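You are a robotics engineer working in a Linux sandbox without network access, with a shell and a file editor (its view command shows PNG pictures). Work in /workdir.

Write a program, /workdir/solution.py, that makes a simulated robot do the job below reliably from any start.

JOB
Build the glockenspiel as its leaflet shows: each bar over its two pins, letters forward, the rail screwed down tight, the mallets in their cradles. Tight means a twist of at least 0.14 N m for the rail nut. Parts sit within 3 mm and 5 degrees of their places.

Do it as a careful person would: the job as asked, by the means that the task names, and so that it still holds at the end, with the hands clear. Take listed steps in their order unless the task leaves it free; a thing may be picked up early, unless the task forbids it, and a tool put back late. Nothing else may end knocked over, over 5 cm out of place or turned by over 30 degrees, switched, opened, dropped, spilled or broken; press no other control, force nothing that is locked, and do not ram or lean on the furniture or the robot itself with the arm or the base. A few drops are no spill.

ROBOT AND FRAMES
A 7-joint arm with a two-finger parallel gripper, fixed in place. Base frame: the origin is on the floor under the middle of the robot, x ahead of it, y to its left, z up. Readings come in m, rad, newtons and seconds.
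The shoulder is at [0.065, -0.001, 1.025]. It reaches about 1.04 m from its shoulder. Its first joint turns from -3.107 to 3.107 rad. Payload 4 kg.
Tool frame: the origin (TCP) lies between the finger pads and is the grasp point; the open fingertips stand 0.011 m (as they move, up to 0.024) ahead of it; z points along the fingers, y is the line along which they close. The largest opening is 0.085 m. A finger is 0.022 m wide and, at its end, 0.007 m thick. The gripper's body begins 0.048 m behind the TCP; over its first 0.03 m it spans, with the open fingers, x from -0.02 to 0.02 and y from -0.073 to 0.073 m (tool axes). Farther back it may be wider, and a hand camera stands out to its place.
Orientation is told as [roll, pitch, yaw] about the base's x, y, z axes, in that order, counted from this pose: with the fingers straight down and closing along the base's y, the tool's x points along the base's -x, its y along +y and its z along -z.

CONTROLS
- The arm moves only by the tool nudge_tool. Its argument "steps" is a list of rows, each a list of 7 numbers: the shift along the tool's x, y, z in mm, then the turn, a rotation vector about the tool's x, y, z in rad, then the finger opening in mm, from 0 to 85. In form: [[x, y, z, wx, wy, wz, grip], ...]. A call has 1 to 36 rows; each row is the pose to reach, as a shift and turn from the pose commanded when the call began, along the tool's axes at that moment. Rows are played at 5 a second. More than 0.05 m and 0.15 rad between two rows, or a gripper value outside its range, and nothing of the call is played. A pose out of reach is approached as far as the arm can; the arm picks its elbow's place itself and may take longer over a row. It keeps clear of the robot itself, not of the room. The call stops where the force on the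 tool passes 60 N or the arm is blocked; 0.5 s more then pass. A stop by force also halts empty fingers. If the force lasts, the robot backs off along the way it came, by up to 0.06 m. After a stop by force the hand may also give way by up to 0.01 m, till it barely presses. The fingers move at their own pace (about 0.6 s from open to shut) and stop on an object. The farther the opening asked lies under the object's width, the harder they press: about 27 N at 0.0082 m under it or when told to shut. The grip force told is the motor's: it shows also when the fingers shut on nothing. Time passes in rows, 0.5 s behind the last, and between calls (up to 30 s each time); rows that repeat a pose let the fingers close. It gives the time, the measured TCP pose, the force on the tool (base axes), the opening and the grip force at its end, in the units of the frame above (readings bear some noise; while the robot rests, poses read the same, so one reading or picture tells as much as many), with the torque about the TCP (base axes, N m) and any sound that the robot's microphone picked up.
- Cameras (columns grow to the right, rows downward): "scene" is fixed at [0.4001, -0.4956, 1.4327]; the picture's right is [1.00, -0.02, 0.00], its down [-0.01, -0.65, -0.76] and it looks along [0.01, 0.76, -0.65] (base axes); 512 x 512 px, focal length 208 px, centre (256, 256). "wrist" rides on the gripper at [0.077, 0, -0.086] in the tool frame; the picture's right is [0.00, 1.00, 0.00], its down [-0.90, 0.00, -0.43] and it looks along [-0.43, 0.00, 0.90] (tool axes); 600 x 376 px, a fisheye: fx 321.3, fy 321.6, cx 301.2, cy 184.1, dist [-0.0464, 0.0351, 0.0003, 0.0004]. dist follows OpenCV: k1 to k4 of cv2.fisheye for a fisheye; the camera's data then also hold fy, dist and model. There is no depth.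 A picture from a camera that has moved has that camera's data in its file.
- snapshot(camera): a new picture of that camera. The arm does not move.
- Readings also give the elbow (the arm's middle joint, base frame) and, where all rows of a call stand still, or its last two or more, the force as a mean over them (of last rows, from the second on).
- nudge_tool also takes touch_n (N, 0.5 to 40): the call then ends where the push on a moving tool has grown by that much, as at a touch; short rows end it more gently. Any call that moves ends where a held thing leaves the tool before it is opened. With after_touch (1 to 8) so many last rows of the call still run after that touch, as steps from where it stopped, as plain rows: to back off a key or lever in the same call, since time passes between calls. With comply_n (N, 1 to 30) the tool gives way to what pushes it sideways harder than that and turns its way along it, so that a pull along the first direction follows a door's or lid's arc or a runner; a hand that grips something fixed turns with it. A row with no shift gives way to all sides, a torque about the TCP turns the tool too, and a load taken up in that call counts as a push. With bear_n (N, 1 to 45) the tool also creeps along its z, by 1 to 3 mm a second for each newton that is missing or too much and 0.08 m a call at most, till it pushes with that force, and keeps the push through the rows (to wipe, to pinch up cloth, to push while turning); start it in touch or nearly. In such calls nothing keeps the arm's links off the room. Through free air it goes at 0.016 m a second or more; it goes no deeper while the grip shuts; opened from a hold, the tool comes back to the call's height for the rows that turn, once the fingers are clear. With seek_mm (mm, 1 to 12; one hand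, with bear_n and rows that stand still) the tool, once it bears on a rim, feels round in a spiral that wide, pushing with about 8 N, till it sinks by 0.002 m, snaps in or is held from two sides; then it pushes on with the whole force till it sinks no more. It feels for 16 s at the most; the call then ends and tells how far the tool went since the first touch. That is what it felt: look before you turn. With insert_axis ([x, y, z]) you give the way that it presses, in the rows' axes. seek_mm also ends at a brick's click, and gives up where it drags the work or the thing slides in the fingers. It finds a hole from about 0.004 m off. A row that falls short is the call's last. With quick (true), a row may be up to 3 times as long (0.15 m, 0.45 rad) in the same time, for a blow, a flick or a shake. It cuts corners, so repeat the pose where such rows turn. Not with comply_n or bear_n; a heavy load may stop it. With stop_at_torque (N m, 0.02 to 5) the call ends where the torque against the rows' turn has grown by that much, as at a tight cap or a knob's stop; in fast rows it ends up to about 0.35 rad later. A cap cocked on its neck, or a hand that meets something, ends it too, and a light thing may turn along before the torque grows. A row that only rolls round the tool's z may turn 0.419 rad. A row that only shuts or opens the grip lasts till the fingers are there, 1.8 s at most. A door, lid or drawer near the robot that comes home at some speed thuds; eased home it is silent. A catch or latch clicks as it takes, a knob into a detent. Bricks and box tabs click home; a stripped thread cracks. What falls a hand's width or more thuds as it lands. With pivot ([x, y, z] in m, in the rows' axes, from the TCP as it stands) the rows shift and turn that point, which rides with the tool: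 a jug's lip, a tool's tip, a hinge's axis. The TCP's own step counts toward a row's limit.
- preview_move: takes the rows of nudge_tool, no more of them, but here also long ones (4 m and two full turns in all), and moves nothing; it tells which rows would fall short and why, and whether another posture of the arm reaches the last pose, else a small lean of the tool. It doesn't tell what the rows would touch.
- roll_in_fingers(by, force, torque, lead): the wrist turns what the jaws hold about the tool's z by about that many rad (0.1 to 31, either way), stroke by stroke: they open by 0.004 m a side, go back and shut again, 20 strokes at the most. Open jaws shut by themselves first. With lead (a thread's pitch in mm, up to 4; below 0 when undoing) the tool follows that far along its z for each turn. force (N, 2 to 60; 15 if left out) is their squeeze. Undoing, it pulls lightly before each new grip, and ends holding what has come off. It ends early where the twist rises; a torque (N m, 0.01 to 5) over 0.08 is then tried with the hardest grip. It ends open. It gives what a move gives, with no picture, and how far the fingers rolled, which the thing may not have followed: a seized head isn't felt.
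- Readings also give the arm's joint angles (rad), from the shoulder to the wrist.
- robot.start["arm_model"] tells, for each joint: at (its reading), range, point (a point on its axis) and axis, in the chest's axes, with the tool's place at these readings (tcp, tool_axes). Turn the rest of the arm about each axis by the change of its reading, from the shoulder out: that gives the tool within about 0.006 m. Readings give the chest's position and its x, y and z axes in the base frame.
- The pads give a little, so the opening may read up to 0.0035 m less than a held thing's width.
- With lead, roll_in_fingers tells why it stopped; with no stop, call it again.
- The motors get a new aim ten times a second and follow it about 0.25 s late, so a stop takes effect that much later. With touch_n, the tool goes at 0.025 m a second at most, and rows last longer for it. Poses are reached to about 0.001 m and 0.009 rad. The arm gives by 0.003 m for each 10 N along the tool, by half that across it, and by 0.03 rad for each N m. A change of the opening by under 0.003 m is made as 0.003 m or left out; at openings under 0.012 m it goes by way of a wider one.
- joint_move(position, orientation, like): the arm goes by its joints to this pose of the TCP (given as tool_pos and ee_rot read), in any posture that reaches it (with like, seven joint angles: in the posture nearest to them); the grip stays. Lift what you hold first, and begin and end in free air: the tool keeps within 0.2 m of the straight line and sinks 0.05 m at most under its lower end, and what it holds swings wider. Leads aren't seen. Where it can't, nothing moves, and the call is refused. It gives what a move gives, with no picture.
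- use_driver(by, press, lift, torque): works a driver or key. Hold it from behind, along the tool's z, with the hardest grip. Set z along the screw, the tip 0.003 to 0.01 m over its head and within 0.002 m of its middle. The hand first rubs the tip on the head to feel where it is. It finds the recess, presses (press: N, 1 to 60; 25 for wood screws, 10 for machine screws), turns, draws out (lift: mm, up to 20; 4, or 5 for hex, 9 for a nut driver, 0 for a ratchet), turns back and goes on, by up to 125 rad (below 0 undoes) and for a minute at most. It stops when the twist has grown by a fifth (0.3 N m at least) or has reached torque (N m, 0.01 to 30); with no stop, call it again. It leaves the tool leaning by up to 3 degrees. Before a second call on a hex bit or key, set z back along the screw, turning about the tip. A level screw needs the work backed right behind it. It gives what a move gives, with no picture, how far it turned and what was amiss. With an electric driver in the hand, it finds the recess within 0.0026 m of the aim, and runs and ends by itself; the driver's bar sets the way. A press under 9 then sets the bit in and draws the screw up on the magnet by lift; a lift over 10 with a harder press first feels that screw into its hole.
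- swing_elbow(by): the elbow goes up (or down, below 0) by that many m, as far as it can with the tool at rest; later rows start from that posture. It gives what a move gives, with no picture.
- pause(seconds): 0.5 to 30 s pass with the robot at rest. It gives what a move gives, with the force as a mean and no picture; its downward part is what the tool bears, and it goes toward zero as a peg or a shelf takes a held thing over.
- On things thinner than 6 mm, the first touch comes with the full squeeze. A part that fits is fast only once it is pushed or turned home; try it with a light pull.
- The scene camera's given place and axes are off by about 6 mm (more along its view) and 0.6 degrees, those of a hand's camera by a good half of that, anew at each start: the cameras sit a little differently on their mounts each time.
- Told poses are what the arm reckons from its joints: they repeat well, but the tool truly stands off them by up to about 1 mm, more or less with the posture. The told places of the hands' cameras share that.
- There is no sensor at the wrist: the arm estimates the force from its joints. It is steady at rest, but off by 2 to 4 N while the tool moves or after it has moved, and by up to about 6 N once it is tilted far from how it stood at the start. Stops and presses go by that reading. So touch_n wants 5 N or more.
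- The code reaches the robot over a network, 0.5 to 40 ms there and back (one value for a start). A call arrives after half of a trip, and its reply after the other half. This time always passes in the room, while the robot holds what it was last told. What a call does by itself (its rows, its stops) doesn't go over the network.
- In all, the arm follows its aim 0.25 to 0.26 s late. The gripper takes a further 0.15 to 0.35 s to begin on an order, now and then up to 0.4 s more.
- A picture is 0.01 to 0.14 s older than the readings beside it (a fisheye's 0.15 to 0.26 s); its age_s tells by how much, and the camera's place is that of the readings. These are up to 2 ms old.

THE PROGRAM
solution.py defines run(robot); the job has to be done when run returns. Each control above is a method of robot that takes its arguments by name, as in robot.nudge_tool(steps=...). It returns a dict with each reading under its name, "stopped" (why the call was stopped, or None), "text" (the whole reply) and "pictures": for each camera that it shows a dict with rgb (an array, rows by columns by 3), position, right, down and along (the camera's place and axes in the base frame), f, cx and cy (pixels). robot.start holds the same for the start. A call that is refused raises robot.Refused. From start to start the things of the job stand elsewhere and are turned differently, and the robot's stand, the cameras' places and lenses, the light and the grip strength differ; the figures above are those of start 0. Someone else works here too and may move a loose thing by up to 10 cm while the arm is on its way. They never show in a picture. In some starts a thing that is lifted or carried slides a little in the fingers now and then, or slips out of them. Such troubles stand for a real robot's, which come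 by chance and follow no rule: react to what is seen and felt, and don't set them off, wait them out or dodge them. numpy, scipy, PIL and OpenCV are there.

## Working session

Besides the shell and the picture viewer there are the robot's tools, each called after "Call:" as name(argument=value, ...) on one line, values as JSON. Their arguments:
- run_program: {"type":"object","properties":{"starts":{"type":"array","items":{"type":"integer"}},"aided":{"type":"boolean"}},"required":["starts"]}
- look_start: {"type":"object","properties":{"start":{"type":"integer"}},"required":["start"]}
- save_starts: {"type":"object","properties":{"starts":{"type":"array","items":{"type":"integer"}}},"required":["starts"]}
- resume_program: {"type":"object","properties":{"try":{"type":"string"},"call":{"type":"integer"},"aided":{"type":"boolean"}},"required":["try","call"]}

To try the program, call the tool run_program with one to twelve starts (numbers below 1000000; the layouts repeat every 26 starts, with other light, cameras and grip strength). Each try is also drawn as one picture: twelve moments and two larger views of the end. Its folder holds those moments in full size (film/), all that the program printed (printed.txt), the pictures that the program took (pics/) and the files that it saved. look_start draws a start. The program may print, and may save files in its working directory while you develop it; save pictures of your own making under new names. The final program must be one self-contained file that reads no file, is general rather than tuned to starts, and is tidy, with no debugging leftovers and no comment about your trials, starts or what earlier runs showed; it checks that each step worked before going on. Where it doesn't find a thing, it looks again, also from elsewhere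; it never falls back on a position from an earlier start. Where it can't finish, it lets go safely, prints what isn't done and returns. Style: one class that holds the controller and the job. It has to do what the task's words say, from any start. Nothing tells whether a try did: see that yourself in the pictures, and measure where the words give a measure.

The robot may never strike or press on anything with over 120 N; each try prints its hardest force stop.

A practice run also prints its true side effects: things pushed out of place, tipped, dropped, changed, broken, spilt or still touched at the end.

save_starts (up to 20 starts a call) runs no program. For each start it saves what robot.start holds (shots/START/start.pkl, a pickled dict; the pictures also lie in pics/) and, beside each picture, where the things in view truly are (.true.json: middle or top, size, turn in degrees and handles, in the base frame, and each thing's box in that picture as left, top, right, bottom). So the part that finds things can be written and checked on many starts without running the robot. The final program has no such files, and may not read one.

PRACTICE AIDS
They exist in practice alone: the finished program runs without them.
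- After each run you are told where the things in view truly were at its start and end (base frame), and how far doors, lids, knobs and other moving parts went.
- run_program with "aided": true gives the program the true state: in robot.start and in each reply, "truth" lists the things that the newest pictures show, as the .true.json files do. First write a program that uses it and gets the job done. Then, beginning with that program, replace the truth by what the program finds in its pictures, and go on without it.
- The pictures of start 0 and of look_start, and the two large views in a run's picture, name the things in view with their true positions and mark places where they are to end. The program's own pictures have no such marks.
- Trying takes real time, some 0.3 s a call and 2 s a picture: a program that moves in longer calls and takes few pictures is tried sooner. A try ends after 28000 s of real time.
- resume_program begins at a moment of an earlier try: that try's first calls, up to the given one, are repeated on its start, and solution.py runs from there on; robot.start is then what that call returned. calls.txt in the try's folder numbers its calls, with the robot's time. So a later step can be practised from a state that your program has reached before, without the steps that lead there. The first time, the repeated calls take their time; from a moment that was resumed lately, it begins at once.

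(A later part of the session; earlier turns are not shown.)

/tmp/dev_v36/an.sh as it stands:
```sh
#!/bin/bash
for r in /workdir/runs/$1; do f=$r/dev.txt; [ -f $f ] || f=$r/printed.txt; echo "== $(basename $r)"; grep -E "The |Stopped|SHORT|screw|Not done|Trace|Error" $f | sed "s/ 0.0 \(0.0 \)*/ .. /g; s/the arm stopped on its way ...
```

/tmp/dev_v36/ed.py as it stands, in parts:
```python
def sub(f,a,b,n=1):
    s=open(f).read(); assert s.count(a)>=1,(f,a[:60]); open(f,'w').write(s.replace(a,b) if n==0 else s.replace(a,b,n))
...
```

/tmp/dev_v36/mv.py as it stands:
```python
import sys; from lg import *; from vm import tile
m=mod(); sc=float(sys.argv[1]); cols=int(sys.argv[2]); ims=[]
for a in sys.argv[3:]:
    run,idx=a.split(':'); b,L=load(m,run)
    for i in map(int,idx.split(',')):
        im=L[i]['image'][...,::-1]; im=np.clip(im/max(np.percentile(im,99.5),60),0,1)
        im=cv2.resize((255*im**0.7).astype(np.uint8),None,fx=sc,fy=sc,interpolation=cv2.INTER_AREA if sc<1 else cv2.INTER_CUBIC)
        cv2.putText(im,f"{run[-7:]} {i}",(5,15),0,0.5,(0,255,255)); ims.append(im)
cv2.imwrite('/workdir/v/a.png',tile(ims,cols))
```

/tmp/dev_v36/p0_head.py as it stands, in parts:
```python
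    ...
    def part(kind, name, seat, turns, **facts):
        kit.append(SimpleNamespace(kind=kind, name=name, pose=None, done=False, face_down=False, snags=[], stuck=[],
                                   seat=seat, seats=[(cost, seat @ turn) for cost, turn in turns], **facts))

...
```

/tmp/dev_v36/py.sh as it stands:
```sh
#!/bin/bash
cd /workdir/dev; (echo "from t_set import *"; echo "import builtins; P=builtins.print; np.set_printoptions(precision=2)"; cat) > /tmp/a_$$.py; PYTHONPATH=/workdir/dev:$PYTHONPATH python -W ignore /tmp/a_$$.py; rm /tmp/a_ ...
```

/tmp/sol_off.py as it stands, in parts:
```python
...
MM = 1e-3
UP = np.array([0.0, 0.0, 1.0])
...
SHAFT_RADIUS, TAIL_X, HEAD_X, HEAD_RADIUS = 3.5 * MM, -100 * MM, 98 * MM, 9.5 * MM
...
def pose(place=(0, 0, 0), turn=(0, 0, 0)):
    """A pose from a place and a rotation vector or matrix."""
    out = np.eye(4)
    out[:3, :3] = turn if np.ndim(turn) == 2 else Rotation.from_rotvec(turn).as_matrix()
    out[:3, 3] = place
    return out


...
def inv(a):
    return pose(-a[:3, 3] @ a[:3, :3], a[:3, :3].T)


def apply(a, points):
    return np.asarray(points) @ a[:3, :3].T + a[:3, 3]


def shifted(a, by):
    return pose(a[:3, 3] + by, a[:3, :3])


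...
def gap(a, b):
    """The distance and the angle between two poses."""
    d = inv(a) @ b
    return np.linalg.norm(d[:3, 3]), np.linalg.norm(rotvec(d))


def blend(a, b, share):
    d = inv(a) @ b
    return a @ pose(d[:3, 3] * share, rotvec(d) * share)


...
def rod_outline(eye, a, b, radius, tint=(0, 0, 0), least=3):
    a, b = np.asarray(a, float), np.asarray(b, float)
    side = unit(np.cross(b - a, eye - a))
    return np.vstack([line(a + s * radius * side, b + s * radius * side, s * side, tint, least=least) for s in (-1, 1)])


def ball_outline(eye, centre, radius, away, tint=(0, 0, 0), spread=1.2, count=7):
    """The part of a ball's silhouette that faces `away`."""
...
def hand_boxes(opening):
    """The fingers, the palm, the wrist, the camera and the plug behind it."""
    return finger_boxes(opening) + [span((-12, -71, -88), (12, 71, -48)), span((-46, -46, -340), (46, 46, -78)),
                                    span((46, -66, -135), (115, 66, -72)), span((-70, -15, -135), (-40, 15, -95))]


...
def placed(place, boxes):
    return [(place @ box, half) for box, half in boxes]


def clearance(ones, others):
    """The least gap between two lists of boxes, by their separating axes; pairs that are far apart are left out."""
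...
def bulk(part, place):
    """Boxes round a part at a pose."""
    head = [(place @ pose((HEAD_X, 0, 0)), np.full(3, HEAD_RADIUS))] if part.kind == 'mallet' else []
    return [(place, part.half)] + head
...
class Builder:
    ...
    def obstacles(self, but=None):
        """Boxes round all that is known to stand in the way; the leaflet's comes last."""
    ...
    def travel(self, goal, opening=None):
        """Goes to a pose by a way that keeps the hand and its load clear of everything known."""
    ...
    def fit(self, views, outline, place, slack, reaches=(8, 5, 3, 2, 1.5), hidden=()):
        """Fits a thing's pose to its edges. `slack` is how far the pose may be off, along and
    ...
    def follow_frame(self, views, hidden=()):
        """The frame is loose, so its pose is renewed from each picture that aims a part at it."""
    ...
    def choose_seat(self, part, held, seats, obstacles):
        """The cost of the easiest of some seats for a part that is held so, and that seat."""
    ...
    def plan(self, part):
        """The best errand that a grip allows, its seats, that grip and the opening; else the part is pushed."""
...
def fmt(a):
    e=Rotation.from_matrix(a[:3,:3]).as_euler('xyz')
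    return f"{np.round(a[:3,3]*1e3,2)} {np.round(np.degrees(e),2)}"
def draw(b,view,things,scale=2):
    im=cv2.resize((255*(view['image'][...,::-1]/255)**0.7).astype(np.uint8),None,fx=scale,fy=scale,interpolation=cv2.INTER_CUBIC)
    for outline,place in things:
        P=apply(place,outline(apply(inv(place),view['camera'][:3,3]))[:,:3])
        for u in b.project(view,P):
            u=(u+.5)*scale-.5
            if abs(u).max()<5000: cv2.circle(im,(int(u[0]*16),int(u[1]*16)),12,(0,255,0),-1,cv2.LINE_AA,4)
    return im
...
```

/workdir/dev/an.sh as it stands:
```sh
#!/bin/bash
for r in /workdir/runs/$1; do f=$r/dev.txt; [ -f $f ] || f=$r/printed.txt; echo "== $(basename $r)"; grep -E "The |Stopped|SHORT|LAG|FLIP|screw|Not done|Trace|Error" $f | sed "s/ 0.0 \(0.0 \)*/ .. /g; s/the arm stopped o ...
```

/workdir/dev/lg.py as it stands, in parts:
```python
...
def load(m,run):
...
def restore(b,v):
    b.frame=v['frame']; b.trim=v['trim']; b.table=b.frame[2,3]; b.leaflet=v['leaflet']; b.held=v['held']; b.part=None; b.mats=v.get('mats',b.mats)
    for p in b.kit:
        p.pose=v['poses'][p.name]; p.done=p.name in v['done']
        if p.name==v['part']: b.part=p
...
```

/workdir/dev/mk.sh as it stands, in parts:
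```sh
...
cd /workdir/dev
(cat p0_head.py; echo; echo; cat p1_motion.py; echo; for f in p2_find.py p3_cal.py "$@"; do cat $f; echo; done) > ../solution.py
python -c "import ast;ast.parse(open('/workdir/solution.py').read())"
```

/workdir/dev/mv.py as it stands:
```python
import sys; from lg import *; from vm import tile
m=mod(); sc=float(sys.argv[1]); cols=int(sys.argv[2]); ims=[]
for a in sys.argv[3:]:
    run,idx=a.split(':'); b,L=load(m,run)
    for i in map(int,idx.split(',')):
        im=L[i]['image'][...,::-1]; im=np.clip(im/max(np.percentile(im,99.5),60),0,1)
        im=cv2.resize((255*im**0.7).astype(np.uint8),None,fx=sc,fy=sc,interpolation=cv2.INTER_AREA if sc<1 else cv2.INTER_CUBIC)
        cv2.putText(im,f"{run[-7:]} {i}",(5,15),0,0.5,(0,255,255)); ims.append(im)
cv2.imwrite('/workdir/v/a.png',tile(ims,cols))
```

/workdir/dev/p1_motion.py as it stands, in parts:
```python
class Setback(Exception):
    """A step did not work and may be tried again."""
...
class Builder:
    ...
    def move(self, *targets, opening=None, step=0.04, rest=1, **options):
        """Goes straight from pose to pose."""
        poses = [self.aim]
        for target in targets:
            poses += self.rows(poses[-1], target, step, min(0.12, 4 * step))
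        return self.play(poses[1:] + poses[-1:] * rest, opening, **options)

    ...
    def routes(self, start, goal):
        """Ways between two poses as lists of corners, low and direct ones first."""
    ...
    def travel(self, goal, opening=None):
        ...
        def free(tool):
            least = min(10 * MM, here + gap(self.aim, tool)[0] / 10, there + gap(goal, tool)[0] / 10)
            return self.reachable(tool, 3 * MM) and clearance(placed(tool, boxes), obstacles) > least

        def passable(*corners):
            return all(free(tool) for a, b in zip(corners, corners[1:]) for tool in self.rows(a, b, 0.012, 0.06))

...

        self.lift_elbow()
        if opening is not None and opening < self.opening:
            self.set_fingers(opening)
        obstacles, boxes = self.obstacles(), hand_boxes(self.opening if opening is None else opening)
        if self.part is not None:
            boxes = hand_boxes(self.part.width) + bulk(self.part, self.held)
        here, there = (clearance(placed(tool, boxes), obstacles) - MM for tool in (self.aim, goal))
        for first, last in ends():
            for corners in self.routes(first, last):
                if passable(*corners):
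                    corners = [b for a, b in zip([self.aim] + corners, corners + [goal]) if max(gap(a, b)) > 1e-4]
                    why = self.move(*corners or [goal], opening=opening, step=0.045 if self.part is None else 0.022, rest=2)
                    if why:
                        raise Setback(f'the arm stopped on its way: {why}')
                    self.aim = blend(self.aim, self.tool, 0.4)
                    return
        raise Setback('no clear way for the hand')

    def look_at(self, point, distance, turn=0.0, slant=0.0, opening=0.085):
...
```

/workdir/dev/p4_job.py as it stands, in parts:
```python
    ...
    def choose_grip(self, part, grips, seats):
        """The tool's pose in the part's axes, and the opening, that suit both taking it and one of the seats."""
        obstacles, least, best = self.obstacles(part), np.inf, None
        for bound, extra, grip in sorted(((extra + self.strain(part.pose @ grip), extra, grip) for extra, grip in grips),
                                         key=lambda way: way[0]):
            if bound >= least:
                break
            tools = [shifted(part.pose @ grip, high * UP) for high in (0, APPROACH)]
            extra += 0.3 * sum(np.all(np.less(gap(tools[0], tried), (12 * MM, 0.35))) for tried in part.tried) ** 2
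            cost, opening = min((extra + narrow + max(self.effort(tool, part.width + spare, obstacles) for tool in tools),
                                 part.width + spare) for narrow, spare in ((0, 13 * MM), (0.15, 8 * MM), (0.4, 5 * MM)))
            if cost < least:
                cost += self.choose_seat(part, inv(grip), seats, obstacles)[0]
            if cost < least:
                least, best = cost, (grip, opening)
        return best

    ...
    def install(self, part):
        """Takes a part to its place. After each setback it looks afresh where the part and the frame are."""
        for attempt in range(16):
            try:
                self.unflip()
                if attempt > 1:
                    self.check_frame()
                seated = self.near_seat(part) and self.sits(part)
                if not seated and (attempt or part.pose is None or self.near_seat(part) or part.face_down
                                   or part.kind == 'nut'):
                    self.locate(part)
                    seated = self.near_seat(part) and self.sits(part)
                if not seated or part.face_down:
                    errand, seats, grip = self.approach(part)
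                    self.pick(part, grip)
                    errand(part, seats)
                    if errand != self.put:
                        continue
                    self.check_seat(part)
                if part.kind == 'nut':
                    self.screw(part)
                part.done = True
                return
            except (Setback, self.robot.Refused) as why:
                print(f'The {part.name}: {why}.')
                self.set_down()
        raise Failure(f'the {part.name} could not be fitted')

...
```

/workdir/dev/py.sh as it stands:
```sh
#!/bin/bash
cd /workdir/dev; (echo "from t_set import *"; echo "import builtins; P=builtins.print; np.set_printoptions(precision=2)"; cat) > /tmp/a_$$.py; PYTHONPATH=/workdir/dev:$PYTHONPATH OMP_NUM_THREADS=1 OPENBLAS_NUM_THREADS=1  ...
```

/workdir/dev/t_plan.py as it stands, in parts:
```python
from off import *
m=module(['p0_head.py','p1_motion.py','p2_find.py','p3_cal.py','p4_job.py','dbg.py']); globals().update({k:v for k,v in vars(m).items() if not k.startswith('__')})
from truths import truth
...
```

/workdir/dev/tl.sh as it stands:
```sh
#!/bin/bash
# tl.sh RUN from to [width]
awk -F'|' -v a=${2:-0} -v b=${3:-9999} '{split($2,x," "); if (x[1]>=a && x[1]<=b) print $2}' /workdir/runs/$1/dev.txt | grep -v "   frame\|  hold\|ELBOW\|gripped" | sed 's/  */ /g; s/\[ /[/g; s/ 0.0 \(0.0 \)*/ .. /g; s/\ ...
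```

```bash
cd /workdir/dev; python mv.py 0.8 2 051_start57:37,43 >/dev/null; ./py.sh <<'E'
b,L=load(m,'051_start57'); restore(b,L[49]); dry(b); p=b.kit[3]; F=inv(b.frame)
P('leaflet',fmt(F@b.leaflet),'mat',fmt(F@b.mats[0]),'rail',fmt(F@b.kit[8].pose),p.face_down)
errand,seats,g,o=b.plan(p); P(errand.__name__,fmt(F@p.pose@g))
b.part,b.held=p,inv(g); b.aim=shifted(p.pose@g,20*MM*UP)
c,s=b.choose_seat(p,b.held,seats,b.obstacles()); goal=shifted(b.frame@s@g,20*MM*UP); P(c,fmt(s),fmt(F@goal))
O=b.obstacles(); B=hand_boxes(p.width)+bulk(p,b.held)
for t in (b.aim,goal): P([round(clearance(placed(t,[x]),O)*1e3) for x in B], round(clearance(placed(t,B),O[-1:])*1e3))
try: b.travel(goal); P('ok')
except m.Setback as e: P(e)
E
```

```text
leaflet [  0.84 173.17   0.  ] [-0.   -0.   -0.04] mat [-307.06  -25.79    0.  ] [ 0.    0.   -1.52] rail [ -21.35 -164.88    4.  ] [  0.     0.   175.14] False
put [-175.14  124.26   26.37] [-180.    -17.19   86.86]
0.31979047652977943 [-15.5   31.67  34.5 ] [ 0.  0. 90.] [-15.5   87.24  78.37] [180.   -17.19  90.  ]
[17, 20, 28, 14, 16, 20, 32, 70, 33, 104, 7] 33
[15, 19, 52, 16, 19, 52, 84, 107, 82, 116, 10] 82
no clear way for the hand
```

View /workdir/v/a.png

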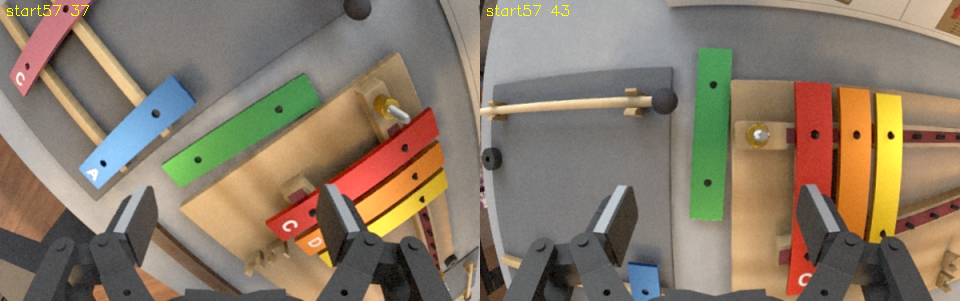

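```bash
cd /workdir/dev; python - <<'E'
from ed import *
sub('p1_motion.py','least = min(10 * MM, here +','least = min(margin, here +')
sub('p1_motion.py','''        for first, last in ends():
            for corners in self.routes(first, last):
                if passable(*corners):
                    corners = [b for a, b in zip([self.aim] + corners, corners + [goal]) if max(gap(a, b)) > 1e-4]
                    why = self.move(*corners or [goal], opening=opening, step=0.045 if self.part is None else 0.022, rest=2)
                    if why:
                        raise Setback(f'the arm stopped on its way: {why}')
                    self.aim = blend(self.aim, self.tool, 0.4)
                    return
        raise Setback('no clear way for the hand')
''','''        for margin in (10 * MM, 3 * MM):
            for corners in (corners for pair in ends() for corners in self.routes(*pair) if passable(*corners)):
                corners = [b for a, b in zip([self.aim] + corners, corners + [goal]) if max(gap(a, b)) > 1e-4]
                why = self.move(*corners or [goal], opening=opening, step=0.045 if self.part is None else 0.022, rest=2)
                if why:
                    raise Setback(f'the arm stopped on its way: {why}')
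                self.aim = blend(self.aim, self.tool, 0.4)
                return
        raise Setback('no clear way for the hand')
''')
sub('p4_job.py','''            extra += 0.3 * sum(np.all(np.less(gap(tools[0], tried), (12 * MM, 0.35))) for tried in part.tried) ** 2
''','''            failed = sum(np.all(np.less(gap(tools[0], tried), (12 * MM, 0.35))) for tried in part.tried)
            extra += 0.3 * failed ** 2 if failed < 4 else np.inf
''')
sub('p4_job.py','for attempt in range(16):','for attempt in range(25):')
E
./mk.sh p4_job.py dbg.py; ./py.sh <<'E'
import time
b,L=load(m,'051_start57'); restore(b,L[49]); dry(b); p=b.kit[3]; F=inv(b.frame); p.face_down=True
t0=time.time(); errand,seats,g,o=b.plan(p); P(errand.__name__,fmt(F@p.pose@g),time.time()-t0)
b.part,b.held=p,inv(g); b.aim=shifted(p.pose@g,20*MM*UP)
c,s=b.choose_seat(p,b.held,seats,b.obstacles()); goal=shifted(b.frame@s@g,20*MM*UP); P(c,fmt(s),fmt(F@goal))
t0=time.time(); b.travel(goal); P('ok',b.n,time.time()-t0)
E
```

```text
lay_down [-175.14  124.26   26.37] [-180.    -17.19   86.86] 0.8488466739654541
8.897898263844215 [-285.48   33.66    7.5 ] [  0.     0.   164.16] [-338.94   48.83   51.37] [-180.    -17.19  164.16]
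ok 3 0.24556279182434082
```

Call:
run_program(starts=[57,59,60,61,62,64], aided=false)

```text
start 57: the program ran to its end; ended at 1086 s after 680 calls; force stops 0; side effects: none; picture: runs/052_start57/film.png
truly, at the start (base frame, m): glockenspiel frame middle [0.559, 0.364, 0.756], turned -45.0 degrees; tone bar middle [0.298, 0.502, 0.742], turned -47.0 degrees; tone bar middle [0.815, 0.044, 0.742], turned -46.0 degrees; tone bar middle [0.706, 0.156, 0.742], turned -46.0 degrees; tone bar middle [0.226, 0.578, 0.742], turned -47.0 degrees; tone bar middle [0.743, 0.119, 0.742], turned -46.0 degrees; tone bar middle [0.333, 0.464, 0.742], turned -47.0 degrees; tone bar middle [0.779, 0.082, 0.742], turned -46.0 degrees; tone bar middle [0.262, 0.54, 0.742], turned -47.0 degrees; keeper rail middle [0.427, 0.262, 0.729], turned 130.0 degrees; mallet middle [0.413, 0.642, 0.744], turned -47.0 degrees; mallet middle [0.893, 0.223, 0.744], turned -46.0 degrees; rail nut middle [0.315, 0.679, 0.736], turned 71.0 degrees; rail nut middle [0.772, 0.298, 0.731], turned 154.0 degrees
truly, at the end (base frame, m): glockenspiel frame middle [0.559, 0.364, 0.756], turned -45.0 degrees; tone bar middle [0.501, 0.459, 0.759], turned -45.0 degrees; tone bar middle [0.525, 0.439, 0.759], turned -45.0 degrees; tone bar middle [0.549, 0.418, 0.759], turned -45.0 degrees; tone bar middle [0.571, 0.397, 0.759], turned -45.0 degrees; tone bar middle [0.594, 0.377, 0.759], turned -46.0 degrees; tone bar middle [0.617, 0.355, 0.759], turned -45.0 degrees; tone bar middle [0.64, 0.335, 0.759], turned -45.0 degrees; tone bar middle [0.663, 0.313, 0.759], turned -45.0 degrees; keeper rail middle [0.607, 0.411, 0.772], turned 135.0 degrees; mallet middle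 [0.497, 0.296, 0.751], turned -45.0 degrees; mallet middle [0.515, 0.315, 0.751], turned -45.0 degrees; rail nut middle [0.504, 0.515, 0.782], turned 39.0 degrees; rail nut middle [0.71, 0.307, 0.782], turned 125.0 degrees; parts rest middle [0.323, 0.562, 0.738], turned -47.0 degrees; glockenspiel leaflet middle [0.749, 0.554, 0.858], turned -45.0 degrees
truly, parts that move: c six piano key turns from 0 (shut) to 3 (open) degrees: -0 at the start, -0 to -0 on the way, -0 at the end; b five piano key turns from 0 (shut) to 3 (open) degrees: -0 at the start, -0 to -0 on the way, -0 at the end; g sharp four piano key turns from 0 (shut) to 3 (open) degrees: -0 at the start, -0 to -0 on the way, -0 at the end; f sharp four piano key turns from 0 (shut) to 3 (open) degrees: -0 at the start, -0 to -0 on the way, -0 at the end; a sharp five piano key turns from 0 (shut) to 3 (open) degrees: -0 at the start, -0 to -0 on the way, -0 at the end
left []

start 59: the program ran to its end; ended at 1093 s after 671 calls; force stops 0; side effects: none; picture: runs/052_start59/film.png
truly, at the start (base frame, m): glockenspiel frame middle [0.58, 0.255, 0.756], turned -43.0 degrees; tone bar middle [0.339, 0.382, 0.742], turned -42.0 degrees; tone bar middle [0.773, -0.084, 0.742], turned -57.0 degrees; tone bar middle [0.689, 0.047, 0.742], turned -57.0 degrees; tone bar middle [0.262, 0.451, 0.742], turned -42.0 degrees; tone bar middle [0.717, 0.003, 0.742], turned -57.0 degrees; tone bar middle [0.378, 0.347, 0.742], turned -42.0 degrees; tone bar middle [0.745, -0.04, 0.742], turned -57.0 degrees; tone bar middle [0.301, 0.416, 0.742], turned -42.0 degrees; keeper rail middle [0.48, 0.144, 0.729], turned -48.0 degrees; mallet middle [0.443, 0.531, 0.744],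 turned -42.0 degrees; mallet middle [0.885, 0.076, 0.744], turned -57.0 degrees; rail nut middle [0.473, 0.604, 0.731], turned 112.0 degrees; rail nut middle [0.51, 0.037, 0.731], turned 145.0 degrees; parts rest middle [0.781, 0.014, 0.738], turned -57.0 degrees
truly, at the end (base frame, m): glockenspiel frame middle [0.581, 0.256, 0.756], turned -43.0 degrees; tone bar middle [0.519, 0.349, 0.759], turned -43.0 degrees; tone bar middle [0.544, 0.33, 0.759], turned -43.0 degrees; tone bar middle [0.568, 0.31, 0.759], turned -43.0 degrees; tone bar middle [0.592, 0.29, 0.759], turned -43.0 degrees; tone bar middle [0.616, 0.27, 0.759], turned -43.0 degrees; tone bar middle [0.639, 0.251, 0.759], turned -43.0 degrees; tone bar middle [0.663, 0.231, 0.759], turned -43.0 degrees; tone bar middle [0.686, 0.211, 0.759], turned -43.0 degrees; keeper rail middle [0.626, 0.306, 0.772], turned -43.0 degrees; mallet middle [0.54, 0.205, 0.751], turned -43.0 degrees; mallet middle [0.522, 0.186, 0.751], turned -43.0 degrees; rail nut middle [0.519, 0.405, 0.782], turned 88.0 degrees; rail nut middle [0.734, 0.207, 0.782], turned 116.0 degrees; parts rest middle [0.36, 0.444, 0.738], turned -42.0 degrees; parts rest middle [0.781, 0.014, 0.738], turned -57.0 degrees
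truly, parts that move: c six piano key turns from 0 (shut) to 3 (open) degrees: -0 at the start, -0 to -0 on the way, -0 at the end
left []

start 60: the program ran to its end; ended at 1199 s after 769 calls; force stops 0; side effects: none; picture: runs/052_start60/film.png
truly, at the start (base frame, m): glockenspiel frame middle [0.655, 0.303, 0.756], turned -49.0 degrees; tone bar middle [0.381, 0.425, 0.742], turned -45.0 degrees; tone bar middle [0.835, -0.029, 0.742], turned -45.0 degrees; tone bar middle [0.725, 0.081, 0.742], turned -45.0 degrees; tone bar middle [0.308, 0.498, 0.742], turned -45.0 degrees; tone bar middle [0.762, 0.044, 0.742], turned -45.0 degrees; tone bar middle [0.418, 0.388, 0.742], turned -45.0 degrees; tone bar middle [0.798, 0.008, 0.742], turned -45.0 degrees; tone bar middle [0.344, 0.462, 0.742], turned -45.0 degrees; keeper rail middle [0.491, 0.171, 0.729], turned -47.0 degrees; mallet middle [0.493, 0.568, 0.744], turned -45.0 degrees; mallet middle [0.91, 0.151, 0.744], turned -45.0 degrees; rail nut middle [0.267, 0.511, 0.731], turned -71.0 degrees; c six piano key middle [0.157, 0.676, 0.794], turned to -0.0 degrees (shut 0.0, open 3.0); b five piano key middle [0.135, 0.684, 0.794], turned to -0.0 degrees (shut 0.0, open 3.0); a five piano key middle [0.118, 0.702, 0.794], turned to -0.0 degrees (shut 0.0, open 3.0)
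truly, at the end (base frame, m): glockenspiel frame middle [0.649, 0.306, 0.756], turned -50.0 degrees; tone bar middle [0.601, 0.406, 0.759], turned -50.0 degrees; tone bar middle [0.622, 0.383, 0.759], turned -50.0 degrees; tone bar middle [0.644, 0.361, 0.759], turned -50.0 degrees; tone bar middle [0.664, 0.338, 0.759], turned -51.0 degrees; tone bar middle [0.685, 0.315, 0.759], turned -50.0 degrees; tone bar middle [0.706, 0.293, 0.759], turned -50.0 degrees; tone bar middle [0.728, 0.27, 0.759], turned -50.0 degrees; tone bar middle [0.748, 0.247, 0.759], turned -50.0 degrees; keeper rail middle [0.701, 0.349, 0.772], turned -50.0 degrees; mallet middle [0.581, 0.244, 0.751], turned -50.0 degrees; mallet middle [0.601, 0.261, 0.751], turned -50.0 degrees; rail nut middle [0.608, 0.461, 0.782], turned -127.0 degrees; rail nut middle [0.795, 0.236, 0.782], turned -144.0 degrees; parts rest middle [0.406, 0.486, 0.738], turned -45.0 degrees; glockenspiel leaflet middle [0.793, 0.503, 0.858], turned -45.0 degrees
truly, parts that move: c six piano key turns from 0 (shut) to 3 (open) degrees: -0 at the start, -0 to -0 on the way, -0 at the end; b five piano key turns from 0 (shut) to 3 (open) degrees: -0 at the start, -0 to -0 on the way, -0 at the end; a five piano key turns from 0 (shut) to 3 (open) degrees: -0 at the start, -0 to -0 on the way, -0 at the end; a sharp five piano key turns from 0 (shut) to 3 (open) degrees: -0 at the start, -0 to -0 on the way, -0 at the end
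left []

start 61: the program ran to its end; ended at 1223 s after 760 calls; force stops 0; side effects: none; picture: runs/052_start61/film.png
truly, at the start (base frame, m): glockenspiel frame middle [0.612, 0.251, 0.756], turned -45.0 degrees; tone bar middle [0.334, 0.39, 0.742], turned -48.0 degrees; tone bar middle [0.785, -0.091, 0.742], turned -48.0 degrees; tone bar middle [0.681, 0.025, 0.742], turned -48.0 degrees; tone bar middle [0.264, 0.467, 0.742], turned -48.0 degrees; tone bar middle [0.716, -0.014, 0.742], turned -48.0 degrees; tone bar middle [0.369, 0.352, 0.742], turned -48.0 degrees; tone bar middle [0.751, -0.053, 0.742], turned -48.0 degrees; tone bar middle [0.299, 0.429, 0.742], turned -48.0 degrees; keeper rail middle [0.484, 0.145, 0.729], turned -43.0 degrees; mallet middle [0.452, 0.528, 0.744], turned -48.0 degrees; mallet middle [0.871, 0.084, 0.744], turned -48.0 degrees; rail nut middle [0.453, 0.126, 0.731], turned 131.0 degrees; rail nut middle [0.845, 0.054, 0.736], turned -66.0 degrees; parts rest middle [0.361, 0.45, 0.738], turned -48.0 degrees
truly, at the end (base frame, m): glockenspiel frame middle [0.611, 0.252, 0.756], turned -46.0 degrees; tone bar middle [0.554, 0.347, 0.759], turned -45.0 degrees; tone bar middle [0.577, 0.327, 0.759], turned -45.0 degrees; tone bar middle [0.601, 0.306, 0.759], turned -45.0 degrees; tone bar middle [0.622, 0.285, 0.759], turned -46.0 degrees; tone bar middle [0.646, 0.265, 0.759], turned -46.0 degrees; tone bar middle [0.669, 0.244, 0.759], turned -45.0 degrees; tone bar middle [0.692, 0.222, 0.759], turned -46.0 degrees; tone bar middle [0.715, 0.202, 0.759], turned -45.0 degrees; keeper rail middle [0.659, 0.299, 0.772], turned -46.0 degrees; mallet middle [0.548, 0.185, 0.751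], turned -45.0 degrees; mallet middle [0.567, 0.204, 0.751], turned -46.0 degrees; rail nut middle [0.557, 0.403, 0.782], turned 107.0 degrees; rail nut middle [0.762, 0.195, 0.782], turned -93.0 degrees; parts rest middle [0.779, 0.007, 0.738], turned -48.0 degrees; parts rest middle [0.361, 0.45, 0.738], turned -48.0 degrees
truly, parts that move: c six piano key turns from 0 (shut) to 3 (open) degrees: -0 at the start, -0 to -0 on the way, -0 at the end
left []

start 62: the program ran to its end; ended at 1189 s after 747 calls; force stops 0; side effects: none; picture: runs/052_start62/film.png
truly, at the start (base frame, m): glockenspiel frame middle [0.544, 0.323, 0.756], turned -45.0 degrees; tone bar middle [0.281, 0.458, 0.742], turned -45.0 degrees; tone bar middle [0.746, 0.023, 0.742], turned -46.0 degrees; tone bar middle [0.637, 0.134, 0.742], turned -46.0 degrees; tone bar middle [0.207, 0.531, 0.742], turned -45.0 degrees; tone bar middle [0.674, 0.097, 0.742], turned -46.0 degrees; tone bar middle [0.318, 0.421, 0.742], turned -45.0 degrees; tone bar middle [0.71, 0.06, 0.742], turned -46.0 degrees; tone bar middle [0.244, 0.495, 0.742], turned -45.0 degrees; keeper rail middle [0.397, 0.191, 0.729], turned 131.0 degrees; mallet middle [0.392, 0.602, 0.744], turned -45.0 degrees; mallet middle [0.823, 0.202, 0.744], turned -46.0 degrees; rail nut middle [0.338, 0.32, 0.731], turned 145.0 degrees; rail nut middle [0.806, 0.154, 0.736], turned -119.0 degrees; parts rest middle [0.305, 0.519, 0.738], turned -45.0 degrees
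truly, at the end (base frame, m): glockenspiel frame middle [0.543, 0.324, 0.756], turned -45.0 degrees; tone bar middle [0.485, 0.42, 0.759], turned -45.0 degrees; tone bar middle [0.509, 0.399, 0.759], turned -45.0 degrees; tone bar middle [0.532, 0.379, 0.759], turned -45.0 degrees; tone bar middle [0.555, 0.357, 0.759], turned -45.0 degrees; tone bar middle [0.578, 0.337, 0.759], turned -45.0 degrees; tone bar middle [0.602, 0.317, 0.759], turned -45.0 degrees; tone bar middle [0.624, 0.297, 0.759], turned -45.0 degrees; tone bar middle [0.647, 0.274, 0.759], turned -45.0 degrees; keeper rail middle [0.591, 0.371, 0.772], turned 135.0 degrees; mallet middle [0.481, 0.256, 0.751], turned -45.0 degrees; mallet middle [0.499, 0.275, 0.751], turned -45.0 degrees; rail nut middle [0.487, 0.475, 0.782], turned 105.0 degrees; rail nut middle [0.694, 0.269, 0.782], turned -157.0 degrees; parts rest middle [0.735, 0.121, 0.738], turned -45.0 degrees; parts rest middle [0.305, 0.519, 0.738], turned -45.0 degrees
truly, parts that move: a sharp five piano key turns from 0 (shut) to 3 (open) degrees: -0 at the start, -0 to -0 on the way, -0 at the end; c six piano key turns from 0 (shut) to 3 (open) degrees: -0 at the start, -0 to -0 on the way, -0 at the end; b five piano key turns from 0 (shut) to 3 (open) degrees: -0 at the start, -0 to -0 on the way, -0 at the end
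left ['rear mallet']

start 64: the program ran to its end; ended at 1289 s after 801 calls; force stops 0; side effects: none; picture: runs/052_start64/film.png
truly, at the start (base frame, m): glockenspiel frame middle [0.587, 0.164, 0.756], turned -43.0 degrees; tone bar middle [0.363, 0.321, 0.742], turned -45.0 degrees; tone bar middle [0.797, -0.16, 0.742], turned -47.0 degrees; tone bar middle [0.691, -0.046, 0.742], turned -47.0 degrees; tone bar middle [0.289, 0.395, 0.742], turned -45.0 degrees; tone bar middle [0.727, -0.084, 0.742], turned -47.0 degrees; tone bar middle [0.399, 0.285, 0.742], turned -45.0 degrees; tone bar middle [0.762, -0.122, 0.742], turned -47.0 degrees; tone bar middle [0.326, 0.358, 0.742], turned -45.0 degrees; keeper rail middle [0.482, 0.057, 0.729], turned -48.0 degrees; mallet middle [0.475, 0.465, 0.744], turned -45.0 degrees; mallet middle [0.88, 0.017, 0.744], turned -47.0 degrees; rail nut middle [0.536, 0.525, 0.731], turned 53.0 degrees; rail nut middle [0.888, -0.113, 0.735], turned 94.0 degrees
truly, at the end (base frame, m): glockenspiel frame middle [0.587, 0.165, 0.756], turned -43.0 degrees; tone bar middle [0.526, 0.259, 0.759], turned -43.0 degrees; tone bar middle [0.55, 0.24, 0.759], turned -43.0 degrees; tone bar middle [0.574, 0.219, 0.759], turned -43.0 degrees; tone bar middle [0.597, 0.199, 0.759], turned -43.0 degrees; tone bar middle [0.621, 0.18, 0.759], turned -44.0 degrees; tone bar middle [0.645, 0.159, 0.759], turned -44.0 degrees; tone bar middle [0.669, 0.14, 0.759], turned -43.0 degrees; tone bar middle [0.692, 0.119, 0.759], turned -43.0 degrees; keeper rail middle [0.633, 0.214, 0.772], turned -43.0 degrees; mallet middle [0.527, 0.097, 0.751], turned -43.0 degrees; mallet middle [0.545, 0.115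, 0.751], turned -43.0 degrees; rail nut middle [0.527, 0.315, 0.782], turned 4.0 degrees; rail nut middle [0.74, 0.114, 0.782], turned 59.0 degrees; parts rest middle [0.789, -0.062, 0.738], turned -47.0 degrees; parts rest middle [0.387, 0.382, 0.738], turned -45.0 degrees
truly, parts that move: c six piano key turns from 0 (shut) to 3 (open) degrees: -0 at the start, -0 to -0 on the way, -0 at the end; a sharp five piano key turns from 0 (shut) to 3 (open) degrees: -0 at the start, -0 to -0 on the way, -0 at the end; b five piano key turns from 0 (shut) to 3 (open) degrees: -0 at the start, -0 to -0 on the way, -0 at the end
left []
```

```bash
cd /workdir/dev; ./an.sh '052_*' 110
```

```text
== 052_start57
228|46 The pink bar: it does not lie well in the fingers.
654|71    screw 2.2 6.7 .. 1.2S 1.5S
991|83    screw 1.8 6.9 .. 0.3S 0.9S 0.0S
1086|101 The glockenspiel is built.
== 052_start59
256|52 The rail: stopped in row 5: the held thing left the tool
647|70    screw 2.2 7.7 .. 0.0S .. -0.7S -1.4S -1.4S -1.7S
994|82    screw 2.2 7.4 .. 0.0S -0.3S -0.3S -0.4S
1093|100 The glockenspiel is built.
== 052_start60
700|92    screw 1.8 7.2 .. 1.5 0.7 0.0S 0.0S
1049|104 LAG [0.0074 0.0145] [ 0.64  1.22  0.68  0.75 -0.32  0.97 -0.78]
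1050|104 SHORT [0.0074 0.0145] [ 0.64  1.22  0.68  0.75 -0.32  0.97 -0.78] 0.687 []
1050|104 The right nut: the stroke ended early: fell short.
1054|104 LAG [0.0072 0.0151] [ 0.64  1.18  0.67  0.72 -0.32  1.02 -0.76]
1056|104 SHORT [0.0071 0.0151] [ 0.64  1.18  0.67  0.73 -0.32  1.02 -0.76] 0.691 []
1103|107    screw 1.6 0.8 1.2 1.2 0.4S
1199|125 The glockenspiel is built.
== 052_start61
200|41 The purple bar: stopped in row 8: the held thing left the tool
304|57 The pink bar: stopped in row 11: the held thing left the tool
371|71 The rail: stopped in row 5: the held thing left the tool
779|89    screw 2.2 7.4 .. 0.8 1.5 1.5 0.8S
1128|101    screw 1.8 7.2 .. 0.0S .. -1.2S -1.1S 0.8S
1223|119 The glockenspiel is built.
== 052_start62
77|17 The red bar: stopped in row 13: the held thing left the tool
111|24 The red bar: stopped in row 3: the held thing left the tool
679|81    screw 2.2 7.4 .. 0.0S -0.3S -0.3S -0.3S
1011|93    screw 2.2 7.4 0.3 .. -0.6S -0.3S -0.6S -1.2S
1057|102 The rear mallet: it does not sit in its place.
1074|106 The front mallet: it is not where it was.
1126|115 The front mallet: it does not sit in its place.
1185|134 Stopped: the mallets do not stay in their places.
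1189|134 Not done: rear mallet.
== 052_start64
108|21 The orange bar: stopped in row 24: the held thing left the tool
224|44 The blue bar: stopped in row 17: the held thing left the tool
257|51 The purple bar: stopped in row 5: the held thing left the tool
697|83    screw 2.2 7.4 .. 0.0S 0.0S 0.0S -0.4S
1042|95    screw 2.2 7.4 .. 0.0S -1.0S -1.0S -1.4S
1089|104 The rear mallet: it does not sit in its place.
1200|129 The front mallet: it does not sit in its place.
1289|151 The glockenspiel is built.
```

```bash
cd /workdir/dev; ./tl.sh 052_start62 94 200 130 | head -40; ./tl.sh 052_start64 96 200 130 | grep -v seen | head -40
```

```text
96 sits right nut 3 [0.11 0.13 0.69] [0.77 0.02 0. ] 0.77
97 rear mallet seen put [280 113 19 ] [0 0 -0.53] 0.92 tool [320 103 67 ] [-154 -0.11 -0.29] 0.02
99 sink -0.1 [0.03 -0.36 0.94] [-0.12 0.07 0.32] 
102 sits rear mallet 3 [0.49 0.09 -1.05] [0. 0.6 0.14] 0.42
102 The rear mallet: it does not sit in its place.
105 sits rear mallet 3 [-0.65 0.34 -1.2 ] [0. 0.27 0.33] 0.47
106 front mallet seen put [-308 90 19 ] [0 0 0.08] 0.53 tool [-268 90 70 ] [-179 0.23 0.49] 0.02
106 The front mallet: it is not where it was.
109 front mallet examined [-307 90 19 ] [0 0. 0.36] [0.72 0.72 0.72] 
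110 front mallet seen put [-308 90 19 ] [0 0. 0.1] 0.67 tool [-252 90 68 ] [-179 -0.11 0.2 ] 0.02
112 sink 1.8 [0.13 -0.32 3.27] [0.06 0.43 -0.03] 
115 sits front mallet 3 [0.58 0.23 -0.52] [0 1.31 -0.23] 0.43
115 The front mallet: it does not sit in its place.
119 sits front mallet 3 [-0.08 0.21 -0.61] [0. 0.43 -0.04] 0.48
122 sits rear mallet 3 [2.1 0.35 -3.99] [0. 0.82 0.34] 0.38
122 sits front mallet 3 [0.52 0.16 -0.43] [0 1.2 -0.25] 0.49
125 sits rear mallet 3 [-0.07 -0.56 -1.99] [0 -1.41 0.31] 0.61
128 sits rear mallet 3 [2.68 0.29 -5.43] [0. 0.85 0.3 ] 0.44
128 sits front mallet 3 [0.59 -0.26 -2.52] [0. 0.53 -0.01] 0.52
131 sits rear mallet 3 [-0.34 -0.06 -2.01] [0 0.01 0.19] 0.51
134 sits rear mallet 3 [2. 0.36 -4.05] [0. 0.75 0.17] 0.39
134 sits front mallet 3 [-0.17 0.04 -1.04] [0. 0.53 -0.04] 0.45
134 Stopped: the mallets do not stay in their places.
134 Not done: rear mallet.
98 sits right nut 3 [0.15 0.07 0.17] [-0.13 -1.34 0.01] 0.77
101 sink -0.0 [-0.13 0.03 1.21] [0.07 0.26 -0.21] 
104 sits rear mallet 3 [-0.11 -2.03 -4.97] [0. -0.05 0.07] 0.31
104 The rear mallet: it does not sit in its place.
107 sits rear mallet 3 [-0.03 -2.34 -6.43] [0 -0.85 0.08] 0.37
110 rear mallet examined [0.05 -63 29] [0 2.15 -0.61] [0.83] 
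113 sits rear mallet 3 [0.17 -2.09 -5.36] [0 -0.05 0.09] 0.34
116 sink 0.4 [0.03 0.12 1.7 ] [-0.27 0.37 0.16] 
119 sits rear mallet 3 [1.77 -2.86 -6.11] [0. 0.19 0.14] 0.3
119 The rear mallet: it does not sit in its place.
123 sits rear mallet 3 [0.47 -0.62 -0.78] [0 -0.41 0.22] 0.62
126 sink 0.2 [0.48 0.24 1.17] [0 -0.09 0.19] 
129 sits front mallet 3 [2.3 -2.33 -6.91] [0. 0.45 0.3 ] 0.35
129 The front mallet: it does not sit in its place.
132 sits front mallet 3 [1.23 -1.22 -4.37] [-0.01 -1.28 0.65] 0.51
135 front mallet examined [1.53 -94 12] [0. -8.01 2.32] [0.82] 
138 sits front mallet 3 [2.07 -2.24 -7.68] [0 -0.61 0.52] 0.45
141 sink -0.5 [-0.09 -0.12 0.6 ] [0.08 0.2 -0.29] 
144 sits front mallet 3 [1.52 -2.57 -7.1 ] [0 0.15 0.43] 0.44
144 The front mallet: it does not sit in its place.
148 sits front mallet 3 [-0.31 -0.45 -1.83] [0 -0.78 0.39] 0.58
151 sits rear mallet 3 [2.01 -0.5 -3.95] [0 0.75 -0.12] 0.55
151 sits front mallet 3 [0.08 0.03 -0.61] [0 0.04 0.08] 0.6
151 The glockenspiel is built.
```

```bash
cd /workdir/dev; for r in ../runs/05[12]_* ../runs/041_*; do echo $(basename $r) $(grep "sits.*mallet" $r/dev.txt | awk '{print $NF}' | head -8); done; ./py.sh <<'E'
ims=[]
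for run,i,k in (('052_start62',100,11),('052_start62',102,11),('052_start64',102,11),('052_start64',104,11)):
    b,L=load(m,run); restore(b,L[i]); p=b.kit[k]
    ims.append(cv2.resize(draw(b,L[i],[(p.outline,b.frame@p.seat)] if i%4 else []),None,fx=0.6,fy=0.6,interpolation=cv2.INTER_AREA))
cv2.imwrite('/workdir/v/a.png',np.vstack([np.hstack(ims[:2]),np.hstack(ims[2:])]))
E
```

```text
051_start54 0.83 0.77 0.89 0.82
051_start55 0.89 0.78 0.9 0.81
051_start56 0.77 0.7 0.83 0.7
051_start57
051_start58 0.84 0.76 0.88 0.73
051_start78 0.86 0.78 0.87 0.78
052_start57 0.87 0.8 0.93 0.8
052_start59 0.61 0.55 0.66 0.59
052_start60 0.84 0.75 0.9 0.72
052_start61 0.77 0.65 0.91 0.63
052_start62 0.42 0.47 0.43 0.48 0.38 0.49 0.61 0.44
052_start64 0.31 0.37 0.34 0.3 0.62 0.35 0.51 0.45
041_start19 0.8 0.63 0.73 0.68
041_start41 0.87 0.81 0.87 0.81
041_start42 0.78 0.68 0.89 0.68
041_start43 0.9 0.79 0.94 0.8
041_start44 0.82 0.71 0.88 0.73
041_start52 0.84 0.69 0.78 0.65
```

View /workdir/v/a.png

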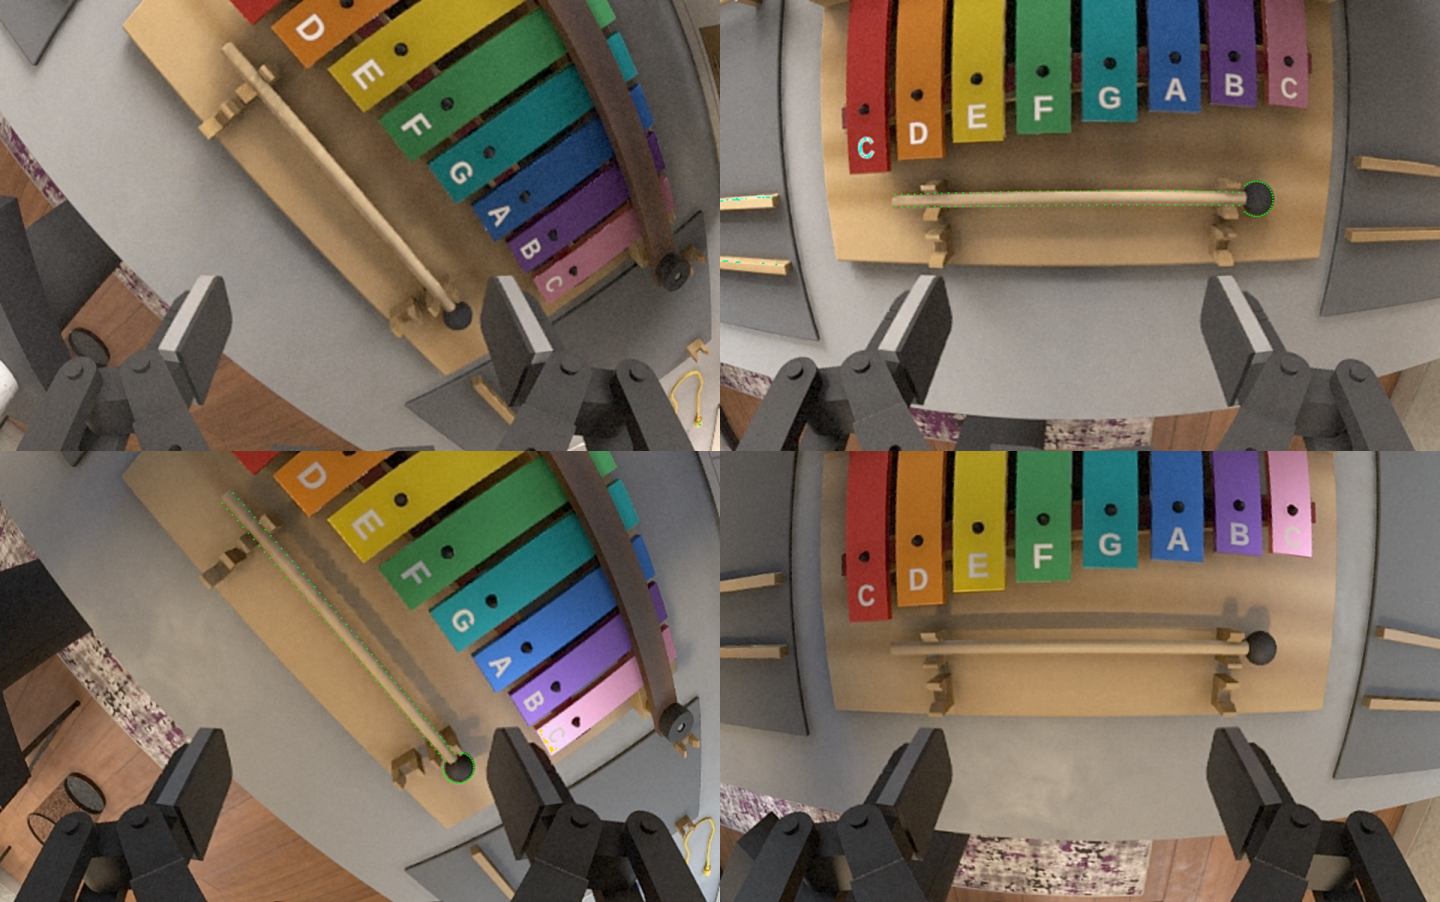

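```bash
cd /workdir/dev; cat > t_shaft.txt <<'E'
m.print=lambda *a:None
def mk(tint):
    def o(eye):
        axis = np.array([1.0, 0, 0]); neck = (HEAD_X - HEAD_RADIUS + 0.6 * MM) * axis
        return np.vstack([rod_outline(eye, TAIL_X * axis, neck, SHAFT_RADIUS, tint), ball_outline(eye, HEAD_X * axis, HEAD_RADIUS, axis, (0.6, 0.6, 0.6), spread=2.3, count=30)])
    return o
for run in ['052_start62','052_start64','052_start59','052_start61','051_start56','041_start19']:
    b,L=load(m,run)
    I=[int(l.split('|')[1].split()[0]) for l in open(f'/workdir/runs/{run}/dev.txt') if 'sits front mallet' in l]
    for i in (I[0],I[-1]):
      for k in (11,12):
        V=L[i-2:i+1]; restore(b,V[-1]); p=b.kit[k]; out=f'{run[4:]} {i} {k}'
        seat=b.follow_frame(V)@p.seat
        for tint in ((-1,0,0.4),(0,0,0),(0.5,0,-1)):
            pl,s=b.fit(V,mk(tint),seat,(4,2,2,0,15,20),(6,4,3,2,1.5))
            e=(apply(pl,[[-0.076,0,0],[0.098,0,0]])-apply(seat,[[-0.076,0,0],[0.098,0,0]]))@b.frame[:3,:3]*1e3
            out+=f' | {s:.2f} '+' '.join(f'{x:4.1f}' for x in np.r_[e[0,1:],e[1]])
        P(out)
E
./py.sh < t_shaft.txt
```

```text
start62 115 11 | 0.43  0.2 -3.1  1.4  0.8 -4.5 | 0.75  0.3 -0.8  1.1  1.0 -4.0 | 0.88 -0.8  2.6  0.1  0.1  0.9
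start62 115 12 | 0.44  0.6  1.3  0.6 -0.2 -2.7 | 0.61  1.1  3.7  0.0  0.0 -1.6 | 0.60  0.3  1.0  0.4 -0.3 -1.2
start62 134 11 | 0.39  0.1 -3.0  2.0  0.7 -5.3 | 0.73  0.2 -1.5  1.2  0.8 -4.0 | 0.87 -0.9  0.7  0.6 -0.1  0.0
start62 134 12 | 0.47  0.2 -0.1 -0.2 -0.0 -1.9 | 0.67  0.7  1.9 -0.4  0.1 -1.3 | 0.61  0.0  0.1 -0.1 -0.3 -0.8
start64 129 11 | 0.54 -2.0 -4.4  2.5 -1.0 -4.5 | 0.76 -0.7 -2.4  1.4 -0.5 -1.7 | 0.78 -0.5 -0.6  1.0 -0.3 -0.6
start64 129 12 | 0.36 -2.8 -6.5  2.3 -1.8 -7.6 | 0.91 -0.7 -2.6  0.6  0.5  0.1 | 0.69 -0.2 -0.5  0.6  0.6  0.1
start64 151 11 | 0.54 -0.3 -2.9  2.0 -0.7 -5.2 | 0.82  0.3 -0.9  1.3  0.5 -1.5 | 0.83  0.8  2.1  1.0  0.6 -0.7
start64 151 12 | 0.61 -0.1 -0.5  0.1  0.2 -0.7 | 0.96 -0.0 -0.6 -0.0  0.3 -0.4 | 0.67  0.3  0.7 -0.0  0.3 -0.3
start59 97 11 | 0.65  0.4  0.5 -0.1 -0.1  0.6 | 0.71  0.5  0.5 -0.1 -0.0  0.7 | 0.63  0.6  0.8 -0.1  0.1  1.2
start59 97 12 | 0.55 -0.6 -0.1  0.0  0.0  0.3 | 0.65 -0.4  0.5  0.0 -0.1  0.2 | 0.62 -0.2  0.5  0.3 -0.2  0.5
start59 100 11 | 0.66  0.8  3.5 -0.4 -0.3  1.5 | 0.70  0.9  4.6 -0.4 -0.2  1.6 | 0.68  0.8  2.2 -0.2 -0.1  1.6
start59 100 12 | 0.58 -0.5  0.6  0.1 -0.1  0.2 | 0.66 -0.0  1.6  0.1 -0.2  0.3 | 0.61 -0.2  0.2  0.2 -0.1  0.5
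start61 116 11 | 0.90  0.1  0.2  0.9  0.2 -1.7 | 0.92  0.0 -0.2  1.0  0.2 -1.8 | 0.88  0.1  0.1  0.9  0.2 -1.5
start61 116 12 | 0.65 -0.7  0.0  0.9 -0.3 -1.0 | 0.62 -0.5 -2.9  1.4 -0.6 -4.8 | 0.65 -1.0 -0.0  0.9 -0.3 -0.6
start61 119 11 | 0.90  0.3  1.9  0.2  0.1 -0.8 | 0.92  0.3  2.0  0.2  0.2 -0.7 | 0.87  0.2  0.9  0.2  0.2 -0.5
start61 119 12 | 0.63 -0.4  1.1  0.3 -0.2 -0.4 | 0.62  0.0 -0.2  0.1  0.0 -2.2 | 0.69 -0.7  0.8  0.3 -0.2 -0.1
start56 129 11 | 0.79 -0.1  3.1  0.1 -0.3  0.9 | 0.80 -0.0  3.6  0.2 -0.2  0.9 | 0.46  1.0 -1.1  0.0 -0.2  0.1
start56 129 12 | 0.71  0.6  1.5 -0.4  0.6  1.1 | 0.58  1.4  0.6 -0.7  0.8  0.3 | 0.45  1.3 -0.8 -0.5  0.8 -0.1
start56 132 11 | 0.84 -0.2  1.9  0.8 -0.3 -0.4 | 0.87 -0.2  2.4  0.8 -0.2 -0.3 | 0.47  0.4 -0.8  0.4 -0.1 -0.3
start56 132 12 | 0.71  0.3  1.0 -0.2  0.6  1.0 | 0.56  1.4  0.2 -0.4  0.8 -0.4 | 0.48  1.2 -1.5 -0.2  0.6 -0.7
start19 121 11 | 0.78 -0.2  3.9 -0.3 -0.6  1.4 | 0.84 -0.1  4.7 -0.4 -0.5  1.5 | 0.80 -0.2  4.2 -0.4 -0.5  1.8
start19 121 12 | 0.62 -0.8  1.4 -0.2  0.4  0.5 | 0.73 -0.7  0.4 -0.2  0.4  0.4 | 0.68 -0.6  2.1 -0.2  0.4  0.9
start19 124 11 | 0.73 -1.1 -3.7  1.3 -1.1 -1.9 | 0.77 -1.1 -4.0  1.3 -1.0 -1.9 | 0.73 -1.0 -2.9  1.2 -1.0 -1.6
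start19 124 12 | 0.68 -2.0 -3.5  0.9 -0.1 -0.9 | 0.77 -2.1 -4.0  0.9 -0.1 -0.9 | 0.68 -1.9 -3.1  0.7  0.1 -0.2
```

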